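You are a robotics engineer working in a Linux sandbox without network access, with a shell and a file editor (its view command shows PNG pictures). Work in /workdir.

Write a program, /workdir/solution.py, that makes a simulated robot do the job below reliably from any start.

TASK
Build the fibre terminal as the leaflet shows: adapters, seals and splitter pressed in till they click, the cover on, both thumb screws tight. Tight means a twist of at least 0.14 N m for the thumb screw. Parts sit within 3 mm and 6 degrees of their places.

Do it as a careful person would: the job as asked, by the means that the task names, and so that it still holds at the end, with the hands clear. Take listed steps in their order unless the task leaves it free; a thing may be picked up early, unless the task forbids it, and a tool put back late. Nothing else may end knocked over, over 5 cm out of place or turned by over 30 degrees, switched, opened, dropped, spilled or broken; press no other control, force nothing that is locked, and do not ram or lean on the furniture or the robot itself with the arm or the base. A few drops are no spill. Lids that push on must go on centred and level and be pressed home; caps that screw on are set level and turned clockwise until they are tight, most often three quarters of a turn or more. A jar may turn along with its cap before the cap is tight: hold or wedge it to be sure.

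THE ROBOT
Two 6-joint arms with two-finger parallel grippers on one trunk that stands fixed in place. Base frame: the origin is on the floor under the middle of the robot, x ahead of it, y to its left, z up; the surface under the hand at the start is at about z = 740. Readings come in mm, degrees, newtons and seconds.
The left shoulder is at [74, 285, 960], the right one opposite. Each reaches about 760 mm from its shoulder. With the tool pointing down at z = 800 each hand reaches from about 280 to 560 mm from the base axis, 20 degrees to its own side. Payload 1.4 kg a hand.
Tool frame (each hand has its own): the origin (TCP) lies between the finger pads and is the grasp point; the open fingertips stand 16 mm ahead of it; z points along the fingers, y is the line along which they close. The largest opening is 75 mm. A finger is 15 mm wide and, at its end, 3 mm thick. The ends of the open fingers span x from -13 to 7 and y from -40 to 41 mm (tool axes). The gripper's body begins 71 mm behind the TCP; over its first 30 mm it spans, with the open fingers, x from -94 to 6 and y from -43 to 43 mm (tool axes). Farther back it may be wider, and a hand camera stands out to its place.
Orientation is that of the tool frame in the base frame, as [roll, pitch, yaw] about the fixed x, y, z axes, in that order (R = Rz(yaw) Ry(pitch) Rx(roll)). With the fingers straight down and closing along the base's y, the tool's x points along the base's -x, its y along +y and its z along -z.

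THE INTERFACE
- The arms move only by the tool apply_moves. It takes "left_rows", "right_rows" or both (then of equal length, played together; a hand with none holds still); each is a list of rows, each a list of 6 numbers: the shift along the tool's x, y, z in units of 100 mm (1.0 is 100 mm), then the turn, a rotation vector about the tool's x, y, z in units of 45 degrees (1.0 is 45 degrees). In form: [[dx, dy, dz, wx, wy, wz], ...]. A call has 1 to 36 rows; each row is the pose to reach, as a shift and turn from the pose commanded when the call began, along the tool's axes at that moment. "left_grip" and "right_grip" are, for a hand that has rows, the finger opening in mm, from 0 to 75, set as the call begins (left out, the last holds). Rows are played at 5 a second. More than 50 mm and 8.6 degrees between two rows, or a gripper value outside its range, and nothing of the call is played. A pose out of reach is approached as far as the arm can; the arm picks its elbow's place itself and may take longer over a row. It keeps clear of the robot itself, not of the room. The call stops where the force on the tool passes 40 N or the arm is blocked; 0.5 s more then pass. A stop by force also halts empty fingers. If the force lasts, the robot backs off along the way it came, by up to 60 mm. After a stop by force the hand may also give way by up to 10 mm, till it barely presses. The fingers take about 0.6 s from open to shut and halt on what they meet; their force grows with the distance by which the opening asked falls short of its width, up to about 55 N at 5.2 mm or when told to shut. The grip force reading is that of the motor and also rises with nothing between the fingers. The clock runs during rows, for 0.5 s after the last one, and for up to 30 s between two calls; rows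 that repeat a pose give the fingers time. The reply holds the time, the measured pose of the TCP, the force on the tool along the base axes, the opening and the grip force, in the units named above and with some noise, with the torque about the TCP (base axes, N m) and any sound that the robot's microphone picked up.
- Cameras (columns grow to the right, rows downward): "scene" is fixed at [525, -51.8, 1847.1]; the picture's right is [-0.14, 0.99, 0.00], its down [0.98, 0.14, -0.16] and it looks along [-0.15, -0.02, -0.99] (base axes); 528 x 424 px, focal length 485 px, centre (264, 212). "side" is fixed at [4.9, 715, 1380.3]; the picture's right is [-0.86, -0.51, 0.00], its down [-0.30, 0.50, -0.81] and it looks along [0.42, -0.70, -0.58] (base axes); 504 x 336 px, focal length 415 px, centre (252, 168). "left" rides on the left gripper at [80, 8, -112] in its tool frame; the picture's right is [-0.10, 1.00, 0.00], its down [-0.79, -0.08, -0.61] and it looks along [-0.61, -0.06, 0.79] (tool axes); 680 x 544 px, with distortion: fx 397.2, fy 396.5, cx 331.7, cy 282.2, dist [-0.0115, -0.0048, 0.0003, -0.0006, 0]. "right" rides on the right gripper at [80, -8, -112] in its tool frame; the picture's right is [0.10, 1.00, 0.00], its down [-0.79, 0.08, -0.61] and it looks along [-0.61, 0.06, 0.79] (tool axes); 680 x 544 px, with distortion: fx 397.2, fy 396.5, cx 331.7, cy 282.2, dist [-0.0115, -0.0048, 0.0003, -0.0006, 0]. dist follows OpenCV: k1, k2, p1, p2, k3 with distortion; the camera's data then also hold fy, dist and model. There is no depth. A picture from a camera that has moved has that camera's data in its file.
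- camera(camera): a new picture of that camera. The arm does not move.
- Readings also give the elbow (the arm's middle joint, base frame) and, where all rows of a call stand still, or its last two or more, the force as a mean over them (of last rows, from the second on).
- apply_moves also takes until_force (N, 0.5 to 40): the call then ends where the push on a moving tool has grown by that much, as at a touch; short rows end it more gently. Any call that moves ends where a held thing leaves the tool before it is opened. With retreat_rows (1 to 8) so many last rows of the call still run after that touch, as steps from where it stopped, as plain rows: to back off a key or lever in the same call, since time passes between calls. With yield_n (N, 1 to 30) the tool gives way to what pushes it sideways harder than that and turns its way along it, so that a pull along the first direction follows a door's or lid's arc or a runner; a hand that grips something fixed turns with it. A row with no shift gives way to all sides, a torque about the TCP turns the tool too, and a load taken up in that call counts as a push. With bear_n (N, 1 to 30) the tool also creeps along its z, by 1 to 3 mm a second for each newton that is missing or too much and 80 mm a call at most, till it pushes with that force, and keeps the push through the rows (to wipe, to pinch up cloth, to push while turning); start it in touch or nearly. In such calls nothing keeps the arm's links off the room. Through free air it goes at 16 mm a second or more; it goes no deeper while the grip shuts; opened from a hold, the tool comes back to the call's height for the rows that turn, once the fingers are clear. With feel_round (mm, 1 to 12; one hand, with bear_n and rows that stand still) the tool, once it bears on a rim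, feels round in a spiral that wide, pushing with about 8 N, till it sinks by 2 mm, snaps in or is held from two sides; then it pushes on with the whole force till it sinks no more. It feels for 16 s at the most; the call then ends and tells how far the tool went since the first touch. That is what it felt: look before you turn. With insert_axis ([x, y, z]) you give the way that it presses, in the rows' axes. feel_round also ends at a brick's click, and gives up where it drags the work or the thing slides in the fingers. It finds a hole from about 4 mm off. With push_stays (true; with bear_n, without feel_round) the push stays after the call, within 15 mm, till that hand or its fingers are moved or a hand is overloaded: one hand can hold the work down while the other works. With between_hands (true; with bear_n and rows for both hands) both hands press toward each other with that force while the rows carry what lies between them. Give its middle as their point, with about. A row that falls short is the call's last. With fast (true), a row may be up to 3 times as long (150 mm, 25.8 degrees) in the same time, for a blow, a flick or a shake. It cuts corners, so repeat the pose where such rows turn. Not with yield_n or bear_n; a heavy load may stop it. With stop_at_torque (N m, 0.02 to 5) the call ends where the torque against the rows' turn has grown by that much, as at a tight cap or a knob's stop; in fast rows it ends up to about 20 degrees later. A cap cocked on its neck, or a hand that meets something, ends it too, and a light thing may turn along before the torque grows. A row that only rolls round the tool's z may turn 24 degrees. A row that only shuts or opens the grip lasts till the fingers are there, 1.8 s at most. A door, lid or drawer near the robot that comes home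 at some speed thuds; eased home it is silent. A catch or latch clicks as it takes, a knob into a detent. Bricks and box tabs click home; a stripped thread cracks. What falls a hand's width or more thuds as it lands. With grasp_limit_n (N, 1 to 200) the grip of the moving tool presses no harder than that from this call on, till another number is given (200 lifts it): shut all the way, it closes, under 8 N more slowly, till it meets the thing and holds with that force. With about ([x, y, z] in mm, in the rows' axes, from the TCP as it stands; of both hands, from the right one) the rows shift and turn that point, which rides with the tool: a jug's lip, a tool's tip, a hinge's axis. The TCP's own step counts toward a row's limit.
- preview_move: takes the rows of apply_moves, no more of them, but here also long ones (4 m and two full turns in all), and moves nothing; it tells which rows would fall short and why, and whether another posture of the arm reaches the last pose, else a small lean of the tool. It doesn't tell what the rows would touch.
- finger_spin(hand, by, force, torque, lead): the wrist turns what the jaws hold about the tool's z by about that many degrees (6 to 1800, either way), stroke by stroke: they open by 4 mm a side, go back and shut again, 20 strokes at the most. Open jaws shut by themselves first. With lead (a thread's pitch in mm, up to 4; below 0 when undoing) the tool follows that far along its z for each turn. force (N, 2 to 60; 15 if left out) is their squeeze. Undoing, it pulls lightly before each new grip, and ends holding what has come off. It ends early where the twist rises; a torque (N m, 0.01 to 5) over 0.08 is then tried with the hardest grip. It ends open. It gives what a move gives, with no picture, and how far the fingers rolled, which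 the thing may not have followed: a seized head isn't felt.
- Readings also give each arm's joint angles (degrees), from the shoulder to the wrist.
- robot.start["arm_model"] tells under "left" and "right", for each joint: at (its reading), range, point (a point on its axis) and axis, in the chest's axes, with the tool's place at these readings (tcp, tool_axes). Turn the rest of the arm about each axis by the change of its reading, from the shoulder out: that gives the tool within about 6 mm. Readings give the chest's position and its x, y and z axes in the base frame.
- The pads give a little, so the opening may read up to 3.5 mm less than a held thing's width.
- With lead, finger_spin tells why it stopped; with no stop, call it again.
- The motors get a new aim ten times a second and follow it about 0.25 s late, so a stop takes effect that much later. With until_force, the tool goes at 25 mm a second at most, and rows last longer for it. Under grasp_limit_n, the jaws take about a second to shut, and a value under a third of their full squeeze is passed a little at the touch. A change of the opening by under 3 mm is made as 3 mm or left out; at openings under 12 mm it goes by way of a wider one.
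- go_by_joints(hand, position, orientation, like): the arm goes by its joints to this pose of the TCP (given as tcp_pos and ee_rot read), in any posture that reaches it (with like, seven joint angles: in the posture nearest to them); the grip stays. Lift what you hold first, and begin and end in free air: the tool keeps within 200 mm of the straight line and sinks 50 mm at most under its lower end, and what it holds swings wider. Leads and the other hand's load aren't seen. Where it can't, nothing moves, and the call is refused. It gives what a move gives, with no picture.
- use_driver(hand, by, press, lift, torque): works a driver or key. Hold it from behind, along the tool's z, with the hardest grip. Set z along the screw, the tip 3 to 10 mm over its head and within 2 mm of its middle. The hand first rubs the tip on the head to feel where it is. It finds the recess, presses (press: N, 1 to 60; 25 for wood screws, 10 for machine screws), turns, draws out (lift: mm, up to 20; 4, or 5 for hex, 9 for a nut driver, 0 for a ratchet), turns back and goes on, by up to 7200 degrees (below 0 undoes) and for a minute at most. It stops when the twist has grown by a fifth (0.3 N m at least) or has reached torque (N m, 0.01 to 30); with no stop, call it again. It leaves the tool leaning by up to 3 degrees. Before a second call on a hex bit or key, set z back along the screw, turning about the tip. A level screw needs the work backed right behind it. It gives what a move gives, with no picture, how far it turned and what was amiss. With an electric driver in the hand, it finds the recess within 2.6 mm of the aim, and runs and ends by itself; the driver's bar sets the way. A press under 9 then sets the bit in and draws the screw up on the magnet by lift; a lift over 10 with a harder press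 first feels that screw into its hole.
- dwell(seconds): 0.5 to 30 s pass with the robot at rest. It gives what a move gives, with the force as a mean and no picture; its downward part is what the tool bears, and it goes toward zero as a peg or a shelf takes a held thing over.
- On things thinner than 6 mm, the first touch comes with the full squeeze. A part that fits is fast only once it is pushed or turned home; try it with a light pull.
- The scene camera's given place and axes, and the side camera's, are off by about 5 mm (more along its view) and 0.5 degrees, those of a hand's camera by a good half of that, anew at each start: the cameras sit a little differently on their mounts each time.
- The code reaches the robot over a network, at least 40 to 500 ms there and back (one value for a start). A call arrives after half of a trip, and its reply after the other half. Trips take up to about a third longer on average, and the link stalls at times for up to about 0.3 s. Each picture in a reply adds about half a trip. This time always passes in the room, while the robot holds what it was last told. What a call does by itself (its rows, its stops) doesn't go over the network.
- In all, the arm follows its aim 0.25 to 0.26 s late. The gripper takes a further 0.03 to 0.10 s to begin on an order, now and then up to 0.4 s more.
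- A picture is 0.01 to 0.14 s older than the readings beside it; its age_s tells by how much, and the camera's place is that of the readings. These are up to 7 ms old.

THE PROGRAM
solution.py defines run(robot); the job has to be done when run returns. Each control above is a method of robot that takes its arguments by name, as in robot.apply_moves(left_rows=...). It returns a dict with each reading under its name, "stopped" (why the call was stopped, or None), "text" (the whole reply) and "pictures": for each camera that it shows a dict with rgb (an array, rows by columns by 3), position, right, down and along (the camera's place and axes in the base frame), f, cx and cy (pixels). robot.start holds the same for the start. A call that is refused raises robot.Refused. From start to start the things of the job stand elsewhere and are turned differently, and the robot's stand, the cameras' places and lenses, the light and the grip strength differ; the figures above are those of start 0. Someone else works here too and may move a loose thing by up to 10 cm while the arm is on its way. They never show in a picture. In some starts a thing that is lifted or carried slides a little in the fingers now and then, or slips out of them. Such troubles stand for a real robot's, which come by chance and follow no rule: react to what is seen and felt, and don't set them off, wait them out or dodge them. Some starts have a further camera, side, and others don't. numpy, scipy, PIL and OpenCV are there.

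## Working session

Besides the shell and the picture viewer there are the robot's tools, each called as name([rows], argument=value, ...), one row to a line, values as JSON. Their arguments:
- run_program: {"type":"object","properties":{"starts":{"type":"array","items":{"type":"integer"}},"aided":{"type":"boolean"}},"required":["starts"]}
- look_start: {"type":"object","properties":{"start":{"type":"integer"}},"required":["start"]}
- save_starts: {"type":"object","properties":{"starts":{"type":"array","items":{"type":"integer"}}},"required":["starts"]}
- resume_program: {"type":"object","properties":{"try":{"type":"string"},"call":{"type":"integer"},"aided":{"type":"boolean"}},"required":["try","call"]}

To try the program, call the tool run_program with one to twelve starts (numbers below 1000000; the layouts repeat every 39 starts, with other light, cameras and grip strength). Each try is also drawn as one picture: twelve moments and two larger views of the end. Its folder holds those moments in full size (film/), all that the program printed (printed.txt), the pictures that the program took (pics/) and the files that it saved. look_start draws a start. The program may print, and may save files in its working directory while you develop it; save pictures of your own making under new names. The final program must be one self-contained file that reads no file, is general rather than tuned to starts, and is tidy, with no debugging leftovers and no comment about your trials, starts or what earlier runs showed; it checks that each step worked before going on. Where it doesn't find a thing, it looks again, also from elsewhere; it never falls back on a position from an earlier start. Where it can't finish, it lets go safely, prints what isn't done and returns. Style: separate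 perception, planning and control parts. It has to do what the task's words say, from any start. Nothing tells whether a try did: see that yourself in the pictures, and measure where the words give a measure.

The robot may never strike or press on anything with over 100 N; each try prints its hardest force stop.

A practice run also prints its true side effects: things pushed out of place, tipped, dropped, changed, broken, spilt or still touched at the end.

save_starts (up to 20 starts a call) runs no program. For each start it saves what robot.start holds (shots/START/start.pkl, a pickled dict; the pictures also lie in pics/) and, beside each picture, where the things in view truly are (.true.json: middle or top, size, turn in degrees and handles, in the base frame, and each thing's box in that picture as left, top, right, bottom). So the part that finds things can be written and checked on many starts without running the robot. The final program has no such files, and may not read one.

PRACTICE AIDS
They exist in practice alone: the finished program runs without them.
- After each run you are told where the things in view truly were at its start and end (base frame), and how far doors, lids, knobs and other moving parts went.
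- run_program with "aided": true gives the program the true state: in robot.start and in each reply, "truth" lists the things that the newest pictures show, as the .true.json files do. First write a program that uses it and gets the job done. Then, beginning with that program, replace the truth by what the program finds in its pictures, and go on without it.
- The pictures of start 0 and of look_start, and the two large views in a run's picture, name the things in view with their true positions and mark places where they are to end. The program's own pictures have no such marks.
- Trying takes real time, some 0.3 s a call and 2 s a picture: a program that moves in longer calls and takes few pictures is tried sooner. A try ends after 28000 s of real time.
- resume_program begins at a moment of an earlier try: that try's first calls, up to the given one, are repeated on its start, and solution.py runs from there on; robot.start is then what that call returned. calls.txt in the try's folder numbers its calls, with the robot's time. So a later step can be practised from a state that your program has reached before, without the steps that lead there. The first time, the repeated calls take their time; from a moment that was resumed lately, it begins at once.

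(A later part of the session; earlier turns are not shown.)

```bash
cd /workdir; cat src/g_sight.py src/h_arm.py src/i_chart.py
```

```text
# =============================================================================
# Perception: the cameras on the hands
# =============================================================================

MOUNTS = {"left": from_twist([79.9, 7.9, -112, -28.456, -31.376, 91.767]),
          "right": from_twist([79.9, -7.6, -111.6, -30.569, -27.724, 81.097])}
# Sections of a finger: z, its two ends in x, and its thickness.
FINGER = ((16, -5.7, 5.5, 2.8), (1.5, -19, 6.3, 4.9), (-12.7, -27.6, 6.5, 7.5), (-58, -55, 7.5, 26), (-71, -60, 7.5, 26))


def find_mount(hand, picture, opening):
    """The camera's true pose in the tool frame, from how it sees the open fingers."""
    view, fingers, given = View(picture), finger_shape(opening), inverse(MOUNTS[hand])
    view.hidden[400:] = 1
    cov = spread([3.5, 3.5, 3.5, 0.4, 0.4, 0.4], MOUNTS[hand])
    starts = [start for depth in (-8, -4, 0, 4, 8) for start in slide(view, fingers, shift(z=depth) @ given, 30, keep=2)]
    starts.sort(key=lambda start: -start[0])
    fits = [refine(view, fingers, frame(given[:3, :3], pose[:3, 3]), given, cov, (8, 6, 4, 3, 2, 1.5, 1.5))
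            for _, pose in starts[:3]]
    best = max(fits, key=lambda fit: fit.quality)
    return inverse(best.pose), best.quality


class HandView(View):
    """A picture from a hand, with the posture that it was taken in."""

    def __init__(self, picture, calibration, hand, joints, mount, opening):
        super().__init__(picture)
        self.hand, self.joints, self.mount = hand, joints, mount
        self.pose = calibration.tool(hand, joints) @ mount
        for side, pair in itertools.product((-1, 1), zip(FINGER, FINGER[1:])):
            self.hide_on_tool([(x, side * (opening / 2 + out), z) for z, *ends, thickness in pair
                               for x in ends for out in (0, thickness)])
        self.hide_on_tool(corners((-94, -60, -100), (7, 60, -61)))
        self.hidden[470:] = 1

    def hide_on_tool(self, points):
        self.hide(carry(inverse(self.mount), points))


class Load:
    """A thing between the fingers. Its pose is in the tool frame."""

    def __init__(self, thing, pose):
        self.kind, self.pose, self.last_seen = thing.kind, pose, None

    @property
    def points(self):
        return carry(self.pose, self.kind.points)

    def refit(self, view, doubt):
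        """The pose that the picture shows, given the deviations of the known one along the tool's axes."""
        middle = carry(self.pose, (0, 0, self.kind.rests[0].height))
        cov = spread(doubt, inverse(self.pose) @ shift(*middle))
        fit = search(view, self.kind.shape, [inverse(view.mount) @ self.pose], cov, 4 + 4 * doubt[0])
        return view.mount @ fit.pose, fit.quality

    def track(self, view):
        """Measure the pose at the first look, and follow any sliding at later ones. Returns the fit's quality."""
        loose = (2.5, 0.5, 2.0, 0.7, 5, 0.7)
        if self.last_seen is None:
            self.pose, _ = self.refit(view, (1.5, 0.4, 0.5, 0.5, 2, 0.5))
        seen, quality = self.refit(view, loose)
        if self.last_seen is None:
            self.last_seen = seen
        camera = inverse(view.mount)
        before, now = (view.project(carry(camera @ pose, self.kind.points)) for pose in (self.last_seen, seen))
        if quality > 0.45 and np.median(np.linalg.norm(now - before, axis=1)) > 1.5:
            self.pose, self.last_seen = seen @ inverse(self.last_seen) @ self.pose, seen
        return quality
# =============================================================================
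# Control: one arm
# =============================================================================

TRAIL = np.array([0.16, 0.38, 0.25, 0.16, 0.2, 0.18]) + BACKLASH  # degrees by which a moving joint stops short


class Trouble(Exception):
    """A step did not go as planned."""


class Arm:
    """Moves one arm between true poses, and keeps track of what it was last told."""

    def __init__(self, robot, hand, calibration):
        self.robot, self.hand, self.calibration = robot, hand, calibration
        self.read, self.slack, self.droop = None, np.zeros(6), np.zeros(6)
        self.note(robot.start)
        self.command = self.read

    def note(self, reply):
        axes = Rotation.from_euler("xyz", reply[f"{self.hand}_ee_rot"], degrees=True).as_matrix()
        read = backward(self.hand, frame(axes, reply[f"{self.hand}_tcp_pos"]))
        if self.read is not None:
            self.slack = np.clip(self.slack + read - self.read, -BACKLASH, BACKLASH)
        self.read, self.reply = read, reply
        self.width, self.force = reply[f"{self.hand}_grip_width"], np.array(reply[f"{self.hand}_force"])

    @property
    def joints(self):
        return self.read - self.slack

    @property
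    def pose(self):
        return self.calibration.tool(self.hand, self.joints)

    def joints_for(self, pose):
        return self.calibration.joints(self.hand, pose)

    def play(self, path, grip=None, **options):
        """Command these joint vectors one after the other. Tells whether nothing stopped them."""
        for first in range(0, len(path), 36):
            part, start = path[first:first + 36], inverse(forward(self.hand, self.command))
            rows = [to_twist(start @ forward(self.hand, joints)) / [100, 100, 100, 45, 45, 45] for joints in part]
            order = {f"{self.hand}_rows": np.array(rows).tolist(), **options}
            if grip is not None:
                order[f"{self.hand}_grip"] = float(np.clip(grip, 0, 75))
            self.note(self.robot.apply_moves(**order))
            if self.reply["stopped"] or any("out of reach" in key for key in self.reply):
                self.command = self.read
                return False
            self.command = part[-1]
        return True

    def steps(self, waypoints, stride=40.0, swing=8.0):
        """Joint vectors through these waypoints that keep to the size of a row."""
        path = [self.command]
        for goal in waypoints:
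            start = path[-1]
            for count in itertools.count(1):
                leg = np.linspace(start, goal, count + 1)
                poses = [forward(self.hand, joints) for joints in leg]
                if all(np.all(np.less(gap(a, b), (stride, swing))) for a, b in zip(poses, poses[1:])):
                    break
            path.extend(leg[1:])
        return path[1:]

    def jump(self, joints):
        """Go by the joints to a posture. This also makes the robot's command known exactly."""
        pose = forward(self.hand, joints)
        self.note(self.robot.go_by_joints(
            hand=self.hand, position=pose[:3, 3].tolist(), like=np.insert(joints, 2, 0).tolist(),
            orientation=Rotation.from_matrix(pose[:3, :3]).as_euler("xyz", degrees=True).tolist()))
        self.command = joints

    def follow(self, goals, grip=None, free=True, **options):
        """Lead the joints through these angles, allowing for their friction; a joint that is to stay is left alone."""
        commands, command, expected = [], self.command, self.joints
        for goal in goals:
            moves = np.abs(goal - expected) > 0.04
            command = np.where(moves, goal + self.droop + TRAIL * np.sign(goal - expected), command)
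            expected = np.where(moves, goal, expected)
            commands.append(command)
        moved = command != self.command
        done = self.play(self.steps(commands) + [command], grip, **options)
        if done and free:
            self.droop += 0.4 * moved * np.clip(expected - self.joints, -0.5, 0.5)
        return done

    def line(self, pose, stride=30.0, grip=None, free=True):
        """Go straight to a true pose."""
        start = self.pose
        distance, angle = gap(start, pose)
        count = int(max(distance / stride, angle / 7)) + 1
        return self.follow([self.joints_for(blend(start, pose, (k + 1) / count)) for k in range(count)], grip, free)

    def aim(self, point, target, tolerance):
        """Set the wrist so that a dip of the shoulder alone brings a point of the tool onto the target's origin.

        The tolerance holds along the target's x and y. Returns the miss that is left.
        """
        for attempt in itertools.count():
            slopes = target[:3, :3].T @ jacobian(self.hand, self.joints, point)[:3]
            offset = carry(inverse(target) @ self.pose, point)
            landing = np.eye(3)[:2] - np.outer(slopes[:2, 1] / slopes[2, 1], Z)
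            miss, levers = landing @ offset, landing @ slopes[:, 3:5]
            if np.all(np.abs(miss) < tolerance) or attempt == 12:
                return miss
            change = np.linalg.solve(levers, -miss)
            for joint in np.argsort(np.abs(change)):
                scaled = levers[:, 1 - joint] / tolerance
                alone = -scaled @ (miss / tolerance) / (scaled @ scaled)
                if np.all(np.abs(miss + alone * levers[:, 1 - joint]) < 0.7 * np.array(tolerance)):
                    change[joint], change[1 - joint] = 0, alone
                    break
            self.follow([self.joints + np.r_[0, 0, 0, change, 0]])
            self.tries = attempt + 1

    def dip(self, point, depth):
        """Lower a point of the tool by the shoulder alone: unlike a move of several joints, that keeps to its arc."""
        change = np.eye(6)[1] * -depth / jacobian(self.hand, self.joints, point)[2, 1]
        return self.follow([self.joints + share * change for share in (0.33, 0.67, 1)], free=False)

    def press(self, pose, point, force):
        """Aim at a true pose, and beyond it by as much as makes a point of the tool push down with this force."""
        joints = self.joints_for(pose)
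        torque = -force * np.degrees(jacobian(self.hand, joints, point)[2]) / 1000
        path = self.steps([joints + self.droop + np.degrees(torque / JOINT_STIFFNESS)], stride=6)
        return self.play(path + path[-1:])

    def grip(self, opening, **options):
        return self.play([self.command] * 5, opening, **options)
# =============================================================================
# Perception: finding things by their paint, on a chart of the table
# =============================================================================

CELL, CHART_LOW, CHART_SIZE = 2.0, np.array([160.0, -560.0]), (351, 561)
GRID = CHART_LOW + CELL * np.stack(np.indices(CHART_SIZE), -1)


def cells(points):
    """Row and column indices of the chart's cells under these points."""
    at = np.clip((points[..., :2] - CHART_LOW) / CELL + 0.5, 0, np.subtract(CHART_SIZE, 1)).astype(int)
    return at[..., 0], at[..., 1]


def footprint(points):
    """Mask of the convex outline of these points on the chart."""
    outline = cv2.convexHull(np.round(((points[:, :2] - CHART_LOW) / CELL)[:, ::-1]).astype(np.int32))
    return cv2.fillConvexPoly(np.zeros(CHART_SIZE, np.uint8), outline, 1) > 0


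def disc(radius):
    return cv2.getStructuringElement(cv2.MORPH_ELLIPSE, (2 * round(radius / CELL) + 1,) * 2)


def grown(mask, margin):
    """The mask made wider by a margin in mm, or narrower by a negative one."""
    return (cv2.dilate if margin > 0 else cv2.erode)(mask.astype(np.uint8), disc(abs(margin))) > 0


def largest(mask):
    count, labels, stats, _ = cv2.connectedComponentsWithStats(mask.astype(np.uint8), connectivity=4)
    return labels == 1 + stats[1:, cv2.CC_STAT_AREA].argmax() if count > 1 else mask


class Chart:
    """A picture laid flat on the table and sorted by paint, with the table's own colour as the yardstick."""

    HEIGHT = TABLE + 8

    def __init__(self, view):
        self.eye = view.pose[:3, 3]
        local = carry(inverse(view.pose), np.dstack([GRID, np.full(CHART_SIZE, self.HEIGHT)]))
        pixels, self.distance = view.project(local), np.linalg.norm(local, axis=2)
        self.shown = view.shows(pixels) & (np.minimum(local[..., 2], self.eye[2] - self.HEIGHT) > 0.45 * self.distance)
        red, green, blue = np.log(view.colours(pixels) + 4).transpose(2, 0, 1)
        red, blue = red - green, blue - green
        plain = (self.shown & (np.abs(red + 0.03) < 0.1) & (np.abs(blue - 0.03) < 0.08) & (np.abs(green - 5) < 0.5)
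                 & (np.abs(GRID[..., 0] - 500) < 170) & (np.abs(GRID[..., 1]) < 480))
        if plain.sum() < 300:
            plain, self.shown = ~plain, np.zeros(CHART_SIZE, bool)
        red, blue, light = (channel - np.median(channel[plain]) for channel in (red, blue, green))
        hue, strength = np.degrees(np.arctan2(red, -blue)), np.hypot(red, blue)
        neutral = np.hypot(cv2.blur(red, (3, 3)), cv2.blur(blue, (3, 3))) < 0.045
        levels = np.clip(128 + 200 * light * (self.shown & neutral), 0, 255).astype(np.uint8)
        glare = light - (cv2.medianBlur(levels, 91) - 128.0) / 200

        def vivid(low, high, least):
            return (hue > low) & (hue < high) & (strength > least) & (light > -1.7)

        paints = {"table": neutral & (np.abs(glare) < 0.35), "white": (glare > 0.09) & (strength < 0.13),
                  "black": (light < -0.75) & (strength < 0.3), "cream": vivid(0, 50, 0.1) & (strength < 0.45),
                  "green": vivid(-100, -40, 0.35), "blue": vivid(-170, -115, 0.35),
                  "yellow": vivid(-15, 10, 0.6) & (light > -0.3), "brass": vivid(8, 30, 0.42),
                  "orange": vivid(30, 80, 0.35)}
        paints["pale"] = paints["cream"] | paints["white"]
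        self.paints = {name: paint & self.shown for name, paint in paints.items()}

    def outline(self, thing):
        """The cells that a thing covers in this picture."""
        rays = thing.points - self.eye
        return footprint(self.eye + rays * (self.HEIGHT - self.eye[2]) / np.minimum(rays[:, 2:], -20))

    def blobs(self, kind, taken):
        """Middles of the patches of a small kind's paint that show whole and are about its size."""
        paint = grown(grown(self.paints[kind.paint] & ~taken, 3), -3)
        count, labels, stats, middles = cv2.connectedComponentsWithStats(paint.astype(np.uint8))
        cut = labels[grown(~self.shown, 3)]
        return [CHART_LOW + CELL * middles[k, ::-1] for k in range(1, count)
                if kind.area[0] < stats[k, cv2.CC_STAT_AREA] * CELL ** 2 < kind.area[1] and k not in cut]

    def matches(self, kind, taken, count=3):
        """The spots where the paint looks most like a large kind's pattern."""
        paint, known = self.paints[kind.paint] & ~taken, self.shown & ~taken
        if paint.sum() * CELL ** 2 < 1500:
            return []
        signs = cv2.blur((2 * paint - 1.0) * known, (2, 2))[::2, ::2].astype(np.float32)
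        offsets, yaws, scores = 2 * CELL * (np.stack(np.indices((77, 77)), -1) - 38), np.arange(0, 180, 6), []
        for yaw in yaws:
            local = np.abs(offsets @ turn(2, yaw)[:2, :2])
            kernel, inner = 0, False
            for *size, sign in kind.pattern:
                within = np.all(local <= size, -1)
                band, inner = within & ~np.asarray(inner), within
                kernel = kernel + band / band.sum() * sign / sum(other[2] == sign for other in kind.pattern) / 2
            scores.append(cv2.filter2D(signs, -1, kernel, borderType=cv2.BORDER_CONSTANT))
        best, which = np.max(scores, 0), np.argmax(scores, 0)
        tops = np.argwhere((best >= cv2.dilate(best, np.ones((15, 15), np.uint8))) & (best > 0.3))
        tops = sorted(map(tuple, tops), key=lambda at: -best[at])[:count]
        return [planar(*GRID[::2, ::2][at], TABLE, yaws[which[at]]) for at in tops]


def locate(view, guesses, reach, slant=0.6):
    """The best fit among guessed things, each of which may be `reach` mm off, and the fit itself."""
    found, camera = [], inverse(view.pose)
    for _, group in itertools.groupby(guesses, key=lambda guess: guess.rest):
        group = list(group)
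        thing, poses = group[0], [camera @ guess.pose for guess in group]
        distance = np.linalg.norm(carry(camera, thing.middle))
        cov = spread((reach, reach, 2 * slant, slant, slant, 10),
                     inverse(thing.pose) @ raised(thing.spot, thing.rest.height))
        fits = [search(view, thing.kind.shape, poses, cov, reach * view.focal[0] / distance + 2, tries=4)]
        if thing.rest.twins == 1:
            spot = thing.at(view.pose @ fits[0].pose).spot
            reverse = camera @ spot @ turn(2, 180) @ thing.kind.lying(thing.rest)
            fits.append(search(view, thing.kind.shape, [reverse], cov, 4 * view.focal[0] / distance + 2, tries=1))
        found += [(replace(thing.at(view.pose @ fit.pose), doubt=distance / 80, quality=fit.quality), fit)
                  for fit in fits]
    return max(found, key=lambda pair: pair[1].quality)


def any_way(kind, spot):
    """A small thing on a spot in each way that it can lie."""
    return [Thing(kind, rest, spot @ turn(2, yaw)) for rest in kind.rests if rest.stable
            for yaw in range(0, 360 // rest.twins, 15)]


def spot_large(view, chart, kind, taken=False, slant=0.6, level=0.0):
    """The best fit of a large thing anywhere in the picture, standing this high over the table, or None."""
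    rest, found = kind.rests[0], []
    for spot in chart.matches(kind, np.asarray(taken)):
        spot[:3, 3] += (chart.eye - spot[:3, 3]) * level / (chart.eye[2] - TABLE)
        guesses = [Thing(kind, rest, spot @ turn(2, side + yaw))
                   for side in range(0, 360 // rest.twins, 180) for yaw in (-4, 0, 4)]
        found.append(locate(view, guesses, 10 + rest.height, slant))
    return max(found, key=lambda pair: pair[1].quality, default=None)
```

```bash
cd /workdir; cat src/j_world.py src/k_grasps.py src/l_terrain.py
```

```text
# =============================================================================
# Perception: what is known of the table and the things on it
# =============================================================================

GOOD_FIT = 0.55


class World:
    """The loose things, the seats that are filled, and where there is table. The case is the calibration's landmark."""

    def __init__(self, calibration):
        self.calibration = calibration
        self.loose, self.filled = [], []
        self.table, self.trodden = np.zeros(CHART_SIZE, bool), np.zeros(CHART_SIZE, bool)
        self._case, self.case_lost = Thing(CASE, CASE.rests[0], np.eye(4)), True

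    @property
    def case(self):
        self._case.spot = self.calibration.landmark
        return self._case

    def seated(self, seat):
        return Thing(seat.kind, seat.kind.rests[0], self.calibration.landmark @ seat.place)

    @property
    def things(self):
        return [self.case, *map(self.seated, self.filled), *self.loose]

    def of_kind(self, kind):
        return [thing for thing in self.loose if thing.kind is kind]

    def missing(self, kind):
        return kind.count - sum(thing.kind is kind for thing in self.things)

    def mask_of_fitted(self, view):
        mask = view.hidden.copy()
        for seat in self.filled:
            if seat.kind is not COVER:
                view.hide(carry(inverse(view.pose), self.seated(seat).points), 2, mask)
        return mask

    def overlook(self, view):
        """Find the case in a fixed camera's picture. Tells whether it shows."""
        found = spot_large(view, Chart(view), CASE, slant=1.0)
        if found is None or found[0].quality < GOOD_FIT:
            return False
        self.calibration.place_landmark(found[0].spot, (10, 10, 1.5))
        self.case_lost = False
        return True

    def chart_table(self, view):
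        """Chart the table afresh from a fixed camera's picture, set right by where the case shows in it."""
        guess = inverse(view.pose) @ self.case.pose
        fit = search(view, CASE.shape, [guess], spread((15, 15, 2, 0.5, 0.5, 2)), 16)
        if fit.quality > GOOD_FIT:
            view.pose = shift(*(self.case.spot - view.pose @ fit.pose)[:2, 3]) @ view.pose
        self.table = largest(grown(grown(Chart(view).paints["table"], -4), 4))

    def see_case(self, view):
        """Follow the case, or the cover on it, in a hand's picture, and calibrate by it. Tells whether it was seen."""
        lids = [seat.place for seat in self.filled if seat.kind is COVER]
        kind, place = (COVER, lids[0]) if lids else (CASE, np.eye(4))
        expected, cov = self.calibration.expect(view.hand, view.joints)
        guess, into = inverse(view.mount) @ expected @ place, twist_map(inverse(place))
        mask, doubt = self.mask_of_fitted(view), np.sqrt(np.trace(cov[:3, :3]))
        if not self.case_lost and len(visible_edges(view, kind.shape, guess, mask).points) < 70:
            return False
        guesses = [guess @ turn(2, yaw) for yaw in ((-8, -4, 0, 4, 8) if doubt > 8 else (0,))]
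        wide = 4 * into @ cov @ into.T + spread((1, 1, 1, 0.3, 0.3, 0.3))
        fit = search(view, kind.shape, guesses, wide, min(4 + 5 * doubt, 70), mask, 3 if doubt > 2.5 else 1)
        if fit.quality < GOOD_FIT or fit.count < 60:
            found = spot_large(view, Chart(view), kind, slant=np.clip(doubt / 4, 0.6, 4), level=place[2, 3])
            if found is None or found[1].quality < GOOD_FIT or found[1].count < 150:
                return False
            fit = found[1]
            if lids and fit.pose[:3, 0] @ guess[:3, 0] < 0:
                fit.pose = fit.pose @ turn(2, 180)
        fit = refine(view, kind.shape, fit.pose, fit.pose, spread((20, 20, 20, 5, 5, 5)), (1.5, 1.5), mask)
        sight = (view.hand, view.joints, view.mount @ fit.pose @ inverse(place),
                 twist_map(place) @ fit.cov @ twist_map(place).T)
        trace("case", view.tag, quality=fit.quality, n=fit.count, doubt=doubt, off=to_twist(inverse(guess) @ fit.pose))  # DEV
        if not self.calibration.observe(*sight, gate=7):
            trace("case re-placed")  # DEV
            self.calibration.place_landmark(view.pose @ fit.pose @ inverse(place), (30, 30, 10))
            if not self.calibration.observe(*sight, gate=12):
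                return False
        view.pose = self.calibration.tool(view.hand, view.joints) @ view.mount
        self.case_lost = False
        return True

    def take_in(self, view):
        """Bring the loose things up to date with a hand's picture."""
        chart = Chart(view)
        self.table |= largest(grown(grown(chart.paints["table"], -4), 4))
        taken = np.zeros(CHART_SIZE, bool)
        for seat in self.filled:
            if seat.kind is not COVER:
                taken |= grown(chart.outline(self.seated(seat)), 5)
        for kind in LOOSE_KINDS:
            self.loose = [thing for thing in self.loose if thing.kind is not kind or not self._gone(chart, thing)]
            if sum(seat.kind is kind for seat in self.filled) < kind.count:
                (self._take_large if kind.pattern else self._take_small)(view, chart, kind, taken)
            for thing in self.of_kind(kind):
                self.trodden |= footprint(thing.points)
                if kind is not COVER:
                    taken |= grown(chart.outline(thing), 3)
        self.trodden |= footprint(self.case.points)

    @staticmethod
    def _gone(chart, thing):
        outline = chart.outline(thing)
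        return chart.paints["table"][outline].mean() > 0.5 and chart.paints[thing.kind.paint][outline].mean() < 0.03

    def _adopt(self, old, new):
        trace("saw", new.kind.name, new.rest.roll, at=new.middle, yaw=heading(new.spot[:3, 0]), q=new.quality, d=new.doubt, old=old and new.middle - old.middle)  # DEV
        if old is None:
            self.loose.append(new)
        else:
            old.become(new)

    def _take_large(self, view, chart, kind, taken):
        old = next(iter(self.of_kind(kind)), None)
        if old is not None:
            if chart.shown[chart.outline(old)].mean() < 0.5:
                return
            new, _ = locate(view, [old], 4 + old.doubt)
            if new.quality > GOOD_FIT:
                if new.doubt < old.doubt or np.linalg.norm(new.middle - old.middle) > 5:
                    self._adopt(old, new)
                return
        found = spot_large(view, chart, kind, taken)
        if found and found[0].quality > GOOD_FIT and chart.shown[chart.outline(found[0])].mean() > 0.6:
            self._adopt(old, found[0])

    def _take_small(self, view, chart, kind, taken):
        for middle in chart.blobs(kind, taken):
            seen = [(np.linalg.norm(middle - GRID[chart.outline(thing)].mean(0)), k, thing)
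                    for k, thing in enumerate(self.of_kind(kind))]
            apart, _, old = min(seen, default=(np.inf, 0, None))
            doubt = chart.distance[cells(middle)] / 80
            if doubt > 6.5 or (apart < 8 and doubt > 0.85 * old.doubt):
                continue
            spot = shift(*middle, self._level(middle))
            spot[:2, 3] += (chart.eye[:2] - middle) * (spot[2, 3] - TABLE) / (chart.eye[2] - chart.HEIGHT)
            new, _ = locate(view, any_way(kind, spot), 9)
            around = grown(chart.outline(new), 16) & ~chart.outline(new) & chart.shown
            on_leaflet = middle[0] > 580 and chart.paints["table"][around].mean() < 0.3 and spot[2, 3] == TABLE
            if new.quality > GOOD_FIT and not on_leaflet:
                self._adopt(old if apart < 18 else None, new)

    def _level(self, point):
        """Height of the face that a small thing would lie on here."""
        faces = {CASE: CASE_FLOOR, DECK: 3.5, COVER: 12.1, HOLDER: 3.0}
        return max([TABLE] + [thing.spot[2, 3] + faces[thing.kind] for thing in self.things
                              if thing.kind in faces and footprint(thing.points)[cells(point)]])

    def examine(self, view, thing, reach):
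        """Measure one loose thing from close by. Tells whether it is still there."""
        new, _ = locate(view, [thing] if reach < 4 or thing.kind.pattern else any_way(thing.kind, thing.spot), reach)
        trace("examined", new.kind.name, new.rest.roll, at=new.middle, yaw=heading(new.spot[:3, 0]), q=new.quality, moved=new.middle - thing.middle)  # DEV
        if new.quality > GOOD_FIT:
            thing.become(new)
        return new.quality > GOOD_FIT
# =============================================================================
# Planning: the ways to take hold of each kind of thing
# =============================================================================

FINGERTIP, TIP_HALF_WIDTH, FINGER_ROOM = 16.0, 5.6, 12.0


@dataclass(frozen=True)
class Pinch:
    """A hold on a thing at rest: the fingers close along y turned by `yaw`, their axis runs through `point`,
    and their lowest corner is `tips` high. An exact hold is fit for seating the thing."""
    roll: int
    yaw: float
    width: float
    point: tuple
    tips: float = 1.5
    exact: bool = False

    def tool(self, yaw, tilt, steepest=None):
        lean = np.radians(abs(tilt) if steepest is None else steepest)
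        depth = (self.point[2] - self.tips - TIP_HALF_WIDTH * np.sin(lean)) / np.cos(lean)
        return pointing_down(self.point, self.yaw + yaw, tilt) @ shift(z=depth - FINGERTIP)


@dataclass(frozen=True, eq=False)
class Grasp:
    """The tool's pose over the spot where a thing is taken, and over the spot where it is given up."""
    start: Rest
    end: Rest
    take: np.ndarray
    give: np.ndarray
    width: float
    cost: float
    exact: bool = False
    askew: bool = False

    @property
    def opening(self):
        return min(self.width + FINGER_ROOM * (2 if self.askew else 1), 75.0)


PINCHES = {
    CASE: [Pinch(0, 90, 3, (-93.5, 0, 28), 14), Pinch(0, 90, 3, (93.5, 0, 28), 14), Pinch(0, 0, 3, (0, 68.5, 28), 14)],
    COVER: [Pinch(0, 0, 14, (0, 0, 28), 18, True), Pinch(0, 90, 44, (0, 0, 28), 18)],
    DECK: [Pinch(0, 0, 52, (0, 0, 8), 2, True)],
    ADAPTER: [Pinch(0, 0, 27.4, (0, 0, 7), 1.5, True), Pinch(0, 90, 21.6, (0, 0, 6))],
    SPOOL: [Pinch(0, 0, 43, (0, 0, 14), 3, True), Pinch(0, 0, 43, (0, 0, 16), 9)],
    CAPSULE: [Pinch(0, 0, 20, (0, 0, 14), 9.5, True), Pinch(90, 90, 20, (0, 0, 10), 3), Pinch(180, 90, 20, (0, 0, 9))],
    SPLITTER: [Pinch(0, 0, 22, (0, 0, 12.5), 8, True), Pinch(0, 90, 70, (0, 0, 11), 6),
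               Pinch(90, 90, 70, (0, 0, 11), 3), Pinch(180, 90, 70, (0, 0, 7.75))],
    SEAL: [Pinch(0, 0, 13.3, (0, 0, 10), 4, True), Pinch(90, 90, 21.8, (0, 0, 6.65)), Pinch(90, 0, 16.5, (0, 0, 6.65)),
           Pinch(180, 90, 21.8, (0, 0, 8.25))],
    SCREW: [Pinch(90, 90, 21.5, (0, 0, 10.7), 4), Pinch(90, 90, 21.5, (0, -5.5, 10.7), 6),
            Pinch(90, 0, 30, (0, 9.2, 10.7), 4), Pinch(180, 90, 21.5, (0, 0, 6.5))],
}
TILTS = (0, 12, -12, 24, -24, 35, -35, 45, 52)
# Tilts at taking and at giving up. A thing set down nearly on its next side drops onto it; one that is seated can't.
FLIPS = ((40, -32), (45, -27), (35, -37), (-32, 40), (-27, 45), (-37, 35))
FULL_FLIPS = ((45, -45), (40, -50), (35, -55), (-37, 53), (-32, 58))


def carrying_grasps(kind, rest, pinch, yaw):
    for tilt in TILTS:
        tool, exact = pinch.tool(yaw, tilt), pinch.exact and abs(tilt) < 30
        cost = (tilt / (18 if exact else 30)) ** 2 + (0 if pinch is PINCHES[kind][0] else 1 if pinch.width < 60 else 2)
        yield Grasp(rest, rest, tool, tool, pinch.width, cost, exact)
        if tilt == 45 and pinch.width < 45 and rest.twins <= 2 and kind is not CASE:
            for skew in (-25, 25):
                yield Grasp(rest, rest, pinch.tool(yaw + skew, tilt), tool, pinch.width, cost + 5, askew=True)


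def flipping_grasps(kind, rest, pinch, yaw):
    """Grasps that roll the thing about the fingers' closing axis by a quarter turn toward upright."""
    end = next(other for other in kind.rests if other.roll == rest.roll - 90)
    for first, second in FLIPS if end.stable else FULL_FLIPS:
        take, give = pinch.tool(yaw, first), pinch.tool(yaw, second, abs(first))
        pose = give @ inverse(take) @ kind.lying(rest)
        if abs(angle_between(pose[:3, 2], Z) - end.roll) < 30:
            give = turn(2, 180 if pose[1, 2] > 0.5 else 0) @ raised(give, -carry(pose, kind.points)[:, 2].min())
            yield Grasp(rest, end, take, give, pinch.width, 0.02 * abs(abs(first) - 40), exact=not end.stable)


def grasps_of(kind):
    for pinch in PINCHES[kind]:
        rest = next(rest for rest in kind.rests if rest.roll == pinch.roll)
        for yaw in (0, 180) if rest.twins == 1 or rest.roll else (0,):
            yield from carrying_grasps(kind, rest, pinch, yaw)
            if rest.roll and pinch.yaw == 90 and not any(pinch.point[:2]):
                yield from flipping_grasps(kind, rest, pinch, yaw)


GRASPS = {kind: list(grasps_of(kind)) for kind in PINCHES}
# =============================================================================
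# Planning: room for the hands
# =============================================================================

LEAFLET_NEAREST, LEAFLET_SLOPE, LEAFLET_HEIGHT = 560.0, 3.5, 280.0
TRUNK_FRONT = 200.0
# Points of the hand in the tool frame: its body, camera and wrist, and those that must stay ahead of the trunk.
BODY = np.concatenate([lattice((-94, -50, -125), (7, 50, -71), 17)[3::4], corners((-94, -50, -125), (7, 50, -71)),
                       carry(shift(80, 0, -112) @ turn(1, -38), corners((-17, -25, -30), (17, 25, 5))),
                       lattice((20, 0, -125), (60, 0, -125), 20), [-44, 0, -200] + 70 * turns(12)[:, :3, 0]])
HAND_ENDS = np.array([(0, 0, 0), (80, 0, -112), (-94, 43, -85), (-94, -43, -85), (-44, 0, -166), (-44, 0, -240)], float)


def finger_points(opening):
    sections, points = np.array(FINGER[::-1], float), []
    for z in (16, 11, 6, 0, -6, -13, -22, -34, -46, -58):
        back, front, thickness = (np.interp(z, sections[:, 0], column) for column in sections.T[1:])
        for x in np.linspace(back, front, 3 if z > 10 else 5):
            points += [(x, side * (opening / 2 + thickness), z) for side in (-1, 1)]
            points += [(x, side * opening / 2, z) for side in (-1, 1) if z > 10]
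    return np.array(points)


def box_points(points):
    """Points that fill the box round these, closely enough to feel any obstacle."""
    return lattice(points.min(0), points.max(0), 18)


def spread_out(poses, points):
    """The points under each pose of a stack."""
    poses = poses.astype(np.float32)
    return np.asarray(points, np.float32) @ poses[:, :3, :3].transpose(0, 2, 1) + poses[:, None, :3, 3]


class Terrain:
    """Heights of all that stands on the table, and the part of the table where things may be set down."""

    def __init__(self, world, without=(), besides=()):
        self.height, self.widened = np.full(CHART_SIZE, TABLE, np.float32), {}
        table = world.table | grown(world.trodden | footprint(world.case.points), 6)
        leaflet = footprint(GRID[table]) & ~table & (GRID[..., 0] > LEAFLET_NEAREST)
        leaflet = grown(largest(grown(leaflet, -20)), 24)
        depth = np.cumsum(np.maximum.accumulate(leaflet, 0), 0) * CELL
        self.height += np.minimum(LEAFLET_SLOPE * depth, LEAFLET_HEIGHT)
        self.taken = depth > 0
        for thing in (*world.things, *besides):
            if thing not in without:
                self.taken |= footprint(thing.points)
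                for hull in thing.kind.shape.hulls:
                    hull = carry(thing.pose, hull)
                    np.maximum(self.height, footprint(hull) * np.float32(hull[:, 2].max()), out=self.height)
        among_things = footprint(GRID[world.trodden | footprint(world.case.points)])
        self.ground = among_things | (grown(among_things, 30) & grown(grown(table, 10), -16))

    def clearance(self, poses, points, margin):
        """For each pose, how high its lowest point is over all that lies within the margin sideways."""
        if margin not in self.widened:
            self.widened[margin] = cv2.dilate(self.height, disc(margin))
        points = spread_out(poses, points)
        return (points[..., 2] - self.widened[margin][cells(points)]).min(1)

    def vacant(self, spots, kind, rest, margin):
        """On which spots the thing would lie on the table, with this margin to all else."""
        free = self.ground & ~grown(self.taken, margin)
        outline = box_points(carry(kind.lying(rest), kind.points) * [1, 1, 0])
        vacant = free[cells(spots[:, :3, 3])]
        vacant[vacant] = free[cells(spread_out(spots[vacant], outline))].all(1)
        return vacant
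```

```bash
cd /workdir; cat src/m_planner.py
```

```text
# =============================================================================
# Planning: which hand takes what, how, and by which way
# =============================================================================

HOVER, HOP_COST, YAWS = 48.0, 3.0, 24
LEAST_ELBOW = 30.0  # the elbow is not to be straighter than this


def strain(calibration, hand, poses, rise=HOVER):
    """Cost of reaching each tool pose from above; infinite where a joint or the trunk is in the way."""
    joints = calibration.postures(hand, np.stack([poses, raised(poses, rise)]))
    room, elbow = joint_room(joints).min(0), joints[..., 2].min(0)
    ahead = spread_out(poses, HAND_ENDS)[..., 0].min(1) - TRUNK_FRONT
    cost = ((np.maximum(16 - room, 0) / 9) ** 2 + (np.maximum(60 - elbow, 0) / 22) ** 2
            + (np.maximum(20 - ahead, 0) / 14) ** 2)
    return np.where((room > 4) & (elbow > LEAST_ELBOW) & (ahead > 0), cost, np.inf)


def entry_pose(seat, place, held, along=0.0, across=0.0, height=0.0, lead=1.0):
    """Tool pose that brings the held part's toe to a point of the seat's mouth, with this share of its lead."""
    toward_camera = np.sign(held[..., 0, 0]) if seat.toe else 1
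    toe = shift(toward_camera * seat.toe)
    return (place @ shift(toward_camera * along, across, seat.mouth + height) @ toe
            @ turn(1, toward_camera * seat.lead * lead) @ inverse(held @ toe))


@dataclass
class Hop:
    """One carry: `take` is the tool's pose over the thing's spot, and `spot` is where the thing is to go."""
    cost: float
    hand: str
    thing: Thing
    grasp: Grasp
    take: np.ndarray
    spot: np.ndarray
    goal: int = None


class Planner:
    """Plans the carrying of one thing among the others. It is not to be set down on the barred part of the table."""

    def __init__(self, world, thing, barred=False, ignoring=(), besides=()):
        self.calibration, self.thing = world.calibration, thing
        self.terrain = Terrain(world, (thing, *ignoring), besides)
        self.terrain.taken |= barred

    def effort(self, hand, poses, opening):
        """Cost of each tool pose: that of reaching it, and more where the hand has little room."""
        cost = strain(self.calibration, hand, poses)
        for points, least, wanted in ((finger_points(opening), (2, 0.3), (8, 0.3)), (BODY, (8, 4), (16, 10))):
            for (margin, height), fine in ((least, np.inf), (wanted, 1.2)):
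                able = np.flatnonzero(cost < np.inf)
                cost[able[self.terrain.clearance(poses[able], points, margin) < height]] += fine
        return cost

    def staging_spots(self):
        """Places for the thing, each in all turns, and for each rest the vacant ones among them.

        They are the places nearest to both shoulders, those nearest to either, and the roomiest.
        """
        kind, terrain = self.thing.kind, self.terrain

        def vacant(points, rest):
            spots = (np.array([shift(*point, TABLE) for point in points]).reshape(-1, 1, 4, 4) @ turns(YAWS))
            spots = spots.reshape(-1, 4, 4)
            return spots, terrain.vacant(spots, kind, rest, 10 if kind.pattern else 20) & rest.stable

        points = GRID[::5, ::5][(terrain.ground & ~terrain.taken)[::5, ::5]]
        points = points[vacant(points, self.thing.rest)[1].reshape(-1, YAWS).any(1)]
        reaches = np.array([np.linalg.norm(points - shoulder(hand)[:2], axis=1) for hand in SIDES])
        room = cv2.distanceTransform(np.uint8(~terrain.taken), cv2.DIST_L2, 5)[cells(points)] * CELL
        chosen = []
        for merit, spacing in ((reaches.max(0), 22), (np.abs(reaches.min(0) - 400), 45),
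                               (np.maximum(reaches.min(0), 470) - np.minimum(room, 120), 45)):
            for _ in range(22):
                if np.any(merit < np.inf):
                    chosen.append(points[merit.argmin()])
                    merit = np.where(np.linalg.norm(points - chosen[-1], axis=1) < spacing, np.inf, merit)
        return vacant(chosen, self.thing.rest)[0], {rest: vacant(chosen, rest)[1] for rest in kind.rests}

    def _efforts_at(self, hand, spots, vacant, tool, opening):
        cost = np.full(len(spots), np.inf)
        cost[vacant] = self.effort(hand, spots[vacant] @ tool, opening)
        return cost

    def _goal_efforts(self, hand, grasp, goals, seats, later):
        if seats is not None and not grasp.exact:
            return np.full(len(goals), np.inf)
        tools = goals @ grasp.give
        cost = strain(self.calibration, hand, tools) if later else self.effort(hand, tools, grasp.opening)
        if seats is None:
            return cost
        entries = np.array([entry_pose(seat, goal, inverse(grasp.give)) for seat, goal in zip(seats, goals)])
        return np.maximum(cost, strain(self.calibration, hand, entries, 30))

    @cached_property
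    def takes(self):
        """For each hand and grasp, the cost of taking the thing in each of its alike turns."""
        spots = self.thing.spot @ turns(self.thing.rest.twins)
        return {(hand, grasp): self.effort(hand, spots @ grasp.take, grasp.opening) + grasp.cost
                for hand in SIDES for grasp in GRASPS[self.thing.kind] if grasp.start == self.thing.rest}

    @property
    def can_take(self):
        return any(np.any(costs < np.inf) for costs in self.takes.values())

    def next_hop(self, goals, seats=None, later=False):
        """The first hop of the cheapest way onto any of the goal spots, or None.

        Seats say how each goal is entered. Goals that are for later are not gone to at once.
        """
        onward = {}
        for hand, grasp in itertools.product(SIDES, GRASPS[self.thing.kind]):
            cost = self._goal_efforts(hand, grasp, goals, seats, later)
            onward[hand, grasp] = cost.min(), goals[cost.argmin()], int(cost.argmin())
        if later:
            onward = self._staged(onward)
        elif self._first_hop(onward).cost > HOP_COST:
            staged = self._staged(onward)
            onward = {choice: min(onward[choice], staged[choice], key=lambda way: way[0]) for choice in onward}
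        hop = self._first_hop(onward)
        return hop if hop.cost < np.inf else None

    def _first_hop(self, onward):
        hand, grasp = min(self.takes, key=lambda choice: self.takes[choice].min() + onward[choice][0])
        (cost, spot, goal), takes = onward[hand, grasp], self.takes[hand, grasp]
        twin = turns(len(takes))[takes.argmin()]
        return Hop(cost + takes.min(), hand, self.thing, grasp, twin @ grasp.take, spot, goal)

    def _staged(self, direct):
        """For each hand and grasp, the cheapest way on that sets the thing down at least once more."""
        spots, vacant = self.staging_spots()
        staged, takes, gives = dict.fromkeys(direct, (np.inf, None, None)), {}, {}
        for hand, grasp in direct:
            takes[hand, grasp] = self._efforts_at(hand, spots, vacant[grasp.start], grasp.take, grasp.opening)
            gives[hand, grasp] = (takes[hand, grasp] if grasp.give is grasp.take else
                                  self._efforts_at(hand, spots, vacant[grasp.end], grasp.give, grasp.opening))
        carrying = HOP_COST + np.linalg.norm(spots[:, :2, 3] - self.thing.middle[:2], axis=1) / 1000
        for _ in range(3 if len(spots) else 0):
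            from_spot = {rest: np.full(len(spots), np.inf) for rest in self.thing.kind.rests}
            for (hand, grasp), cost in takes.items():
                cost = 1.5 * cost + grasp.cost + min(direct[hand, grasp][0], staged[hand, grasp][0])
                alike = cost.reshape(-1, grasp.start.twins, YAWS // grasp.start.twins).min(1)
                from_spot[grasp.start] = np.minimum(from_spot[grasp.start], np.tile(alike, grasp.start.twins).ravel())
            for (hand, grasp), cost in gives.items():
                cost = cost + carrying + from_spot[grasp.end]
                staged[hand, grasp] = cost.min(), spots[cost.argmin()], None
        return staged

    def hop_into(self, landmark, seats, later=False):
        """The first hop toward any of these seats; its goal is then an index into them."""
        twins = turns(self.thing.kind.rests[0].twins)
        hop = self.next_hop(np.concatenate([landmark @ seat.place @ twins for seat in seats]),
                            [seat for seat in seats for _ in twins], later)
        return hop if hop is None or hop.goal is None else replace(hop, goal=hop.goal // len(twins))

    def place_to_leave(self, hand, grasp):
        """The best vacant spot for the thing as it is held now, or None."""
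        spots, vacant = self.staging_spots()
        cost = self._efforts_at(hand, spots, vacant[grasp.start], grasp.take, grasp.opening)
        return spots[cost.argmin()] if np.any(cost < np.inf) else None


def plan_hop(world, things, seats, landmark, barred=False, later=False):
    """The best next hop that brings one of these things toward one of the seats; else one that makes room for it."""
    hops = [Planner(world, thing, barred).hop_into(landmark, seats, later) for thing in things]
    if any(hops):
        return min(filter(None, hops), key=lambda hop: hop.cost)
    for thing in things:
        near = [other for other in world.loose if other is not thing and other.kind in GRASPS
                and np.linalg.norm(other.middle - thing.middle) < 260]
        for other in sorted(near, key=lambda other: np.linalg.norm(other.middle - thing.middle)):
            freed = Planner(world, thing, barred, [other]).hop_into(landmark, seats, later)
            if freed:
                hand = carry(thing.spot @ freed.take, np.r_[BODY, finger_points(75)])
                hop = Planner(world, other, barred | grown(footprint(hand), 10)).hop_into(
                    landmark, seats_of(other.kind), later=True)
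                if hop:
                    return hop
    return None


def screwing_pose(place, yaw=0.0):
    """The tool upright on the head of a screw that stands at this place."""
    return pointing_down(carry(place, (0, 0, 21 + FINGERTIP)), yaw)


def work_cost(world, spots):
    """How awkward the work would be with the case on each of these spots."""
    total = np.zeros(len(spots))
    for seat in itertools.chain(*STEPS):
        lying = world.of_kind(seat.kind)
        near_hand = "left" if lying and np.mean([thing.middle[1] for thing in lying]) > 0 else "right"
        twins = turns(min(seat.kind.rests[0].twins, 8))
        tools = [(seat.place @ twin @ grasp.give, grasp.cost) for twin in twins for grasp in GRASPS[seat.kind]
                 if grasp.exact]
        total += np.min([strain(world.calibration, hand, spots @ tool) + cost + HOP_COST * (hand != near_hand)
                         for hand in SIDES for tool, cost in tools], 0)
        if seat.kind is SCREW:
            heads = spots @ screwing_pose(seat.place)
            total += np.min([np.sort([strain(world.calibration, hand, heads @ twin, 25) for twin in turns(12)], 0)[5]
                             for hand in SIDES], 0)
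    return total


def case_place(world):
    """A spot that makes the work easier than where the case stands, with the things in its way; or None."""
    case, movable = world.case, [thing for thing in world.loose if thing.kind in GRASPS]
    spots = np.concatenate([shift(*point, TABLE) @ turns(YAWS) for point in lattice((320, -320), (540, 160), 20)])
    planner = Planner(world, case, ignoring=movable)
    spots = spots[planner.terrain.vacant(spots, CASE, CASE.rests[0], 14)]
    in_way = np.zeros((len(spots), len(movable)), bool)
    for k, thing in enumerate(movable):
        offsets = box_points(thing.points)[None, :, :2] - spots[:, None, :2, 3]
        in_way[:, k] = np.all(np.abs(offsets @ spots[:, :2, :2]) < [95 + 24, 70 + 24], -1).any(1)
    carrying = np.min([takes.min() + strain(world.calibration, hand, spots @ grasp.give)
                       for (hand, grasp), takes in planner.takes.items()], 0)
    cost = 4 * HOP_COST + np.minimum(carrying, 3 * HOP_COST) + work_cost(world, spots)
    cost += in_way @ [HOP_COST * (2 if thing.kind.pattern else 0.8) for thing in movable]
    present = work_cost(world, case.spot[None])[0]
    trace("case places", n=len(spots), present=present, best=cost.min(initial=999))  # DEV
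    for k in np.argsort(cost)[:10]:
        if cost[k] < present and planner.next_hop(spots[k, None]):
            moved = [replace(case, spot=spots[k])]
            return spots[k], [thing for thing, under in zip(movable, in_way[k]) if under or not
                              Planner(world, thing, ignoring=[case], besides=moved).can_take]
    return None


def route(world, hand, start, goal, points):
    """Joint waypoints from one posture to another that keep these points of the hand clear of everything."""
    terrain, up = Terrain(world), -np.eye(6)[1]

    def drawn_in(joints):
        hub = backward(hand, pointing_down(shoulder(hand) + [370, 0, -70]))
        return np.r_[np.clip(joints[0], -35, 35), hub[1:5], np.clip(joints[5], -90, 90)]

    def room(waypoints):
        legs = [np.linspace(a, b, 3 + int(np.abs(b - a).max() / 4)) for a, b in zip([start, *waypoints], waypoints)]
        poses = np.array([world.calibration.tool(hand, joints) for joints in np.concatenate(legs)])
        left = np.minimum(terrain.clearance(poses, points, 12),
                          spread_out(poses, HAND_ENDS)[..., 0].min(1) - TRUNK_FRONT + 15)
        return left.min() - min(15, left[0] - 1, left[-1] - 1)

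    ways = [[goal]] + [[start + lift * up, goal + lift * up, goal] for lift in (4, 9, 16)]
    ways += [[start + lift * up, drawn_in(start), drawn_in(goal), goal + lift * up, goal] for lift in (0, 8)]
    return next((way for way in ways if room(way) >= 0), None) or max(ways, key=room)


class Viewpoints:
    """Poses from which a hand can look at the table, of which each is used once."""

    POINTS = np.c_[lattice((230, -490), (730, 510), 20), np.zeros(26 * 51) + TABLE + 8]

    def __init__(self, view):
        self.hand, self.lens = view.hand, view
        base, side = shoulder(self.hand), SIDES[self.hand]
        self.poses = np.array([pointing_down((x, y * side, z), heading((x - base[0], y * side - base[1])) + yaw, tilt)
                               for x, y, z in lattice((270, -430, 835), (570, 110, 955), 60)
                               for yaw in (-75, -35, 0, 35, 75) for tilt in (-20, 0, 20, 40)])
        self.poses = self.poses[joint_room(backward(self.hand, self.poses)) > 8]
        self.unused = np.ones(len(self.poses), bool)

    def usable(self, world):
        able = self.unused & (strain(world.calibration, self.hand, self.poses, 0) < 1)
        points = np.concatenate([BODY, finger_points(75)[:8]])
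        return np.flatnonzero(able)[Terrain(world).clearance(self.poses[able], points, 36) > 30]

    def showing(self, which, points):
        """For each of these poses, which of the points it shows from above and near enough."""
        cameras = self.poses[which] @ self.lens.mount
        rays = (points - cameras[:, None, :3, 3]).astype(np.float32)
        local, distance = rays @ cameras[:, :3, :3].astype(np.float32), np.linalg.norm(rays, axis=2)
        return ((distance < 420) & (np.minimum(local[..., 2], -rays[..., 2]) > 0.62 * distance)
                & self.lens.shows(self.lens.project(local), self.roomy, 35))

    @cached_property
    def roomy(self):
        return cv2.dilate(self.lens.hidden, np.ones((61, 61), np.uint8))

    def of_case(self, world, count):
        """Poses that show the case well, in postures that differ as much as may be, in a handy order."""
        which = self.usable(world)
        share = self.showing(which, box_points(world.case.points)[::3]).mean(1)
        which = which[np.argsort(-share)][:max(np.sum(share > 0.7 * share.max()), count)]
        joints, chosen = backward(self.hand, self.poses[which]), [0]
        apart = np.linalg.norm(joints[:, None] - joints, axis=2)
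        while len(chosen) < count:
            chosen.append(apart[chosen].min(0).argmax())
        for k in range(1, count):
            chosen[k:] = sorted(chosen[k:], key=lambda other: apart[chosen[k - 1], other])
        self.unused[which[chosen]] = False
        return self.poses[which[chosen]]

    def best(self, world, interest):
        """The pose that shows most of what is of interest among POINTS: its worth, its index and what it shows."""
        which = self.usable(world)
        shown = self.showing(which, self.POINTS)
        best = (shown @ interest).argmax()
        return shown[best] @ interest, which[best], shown[best]
```

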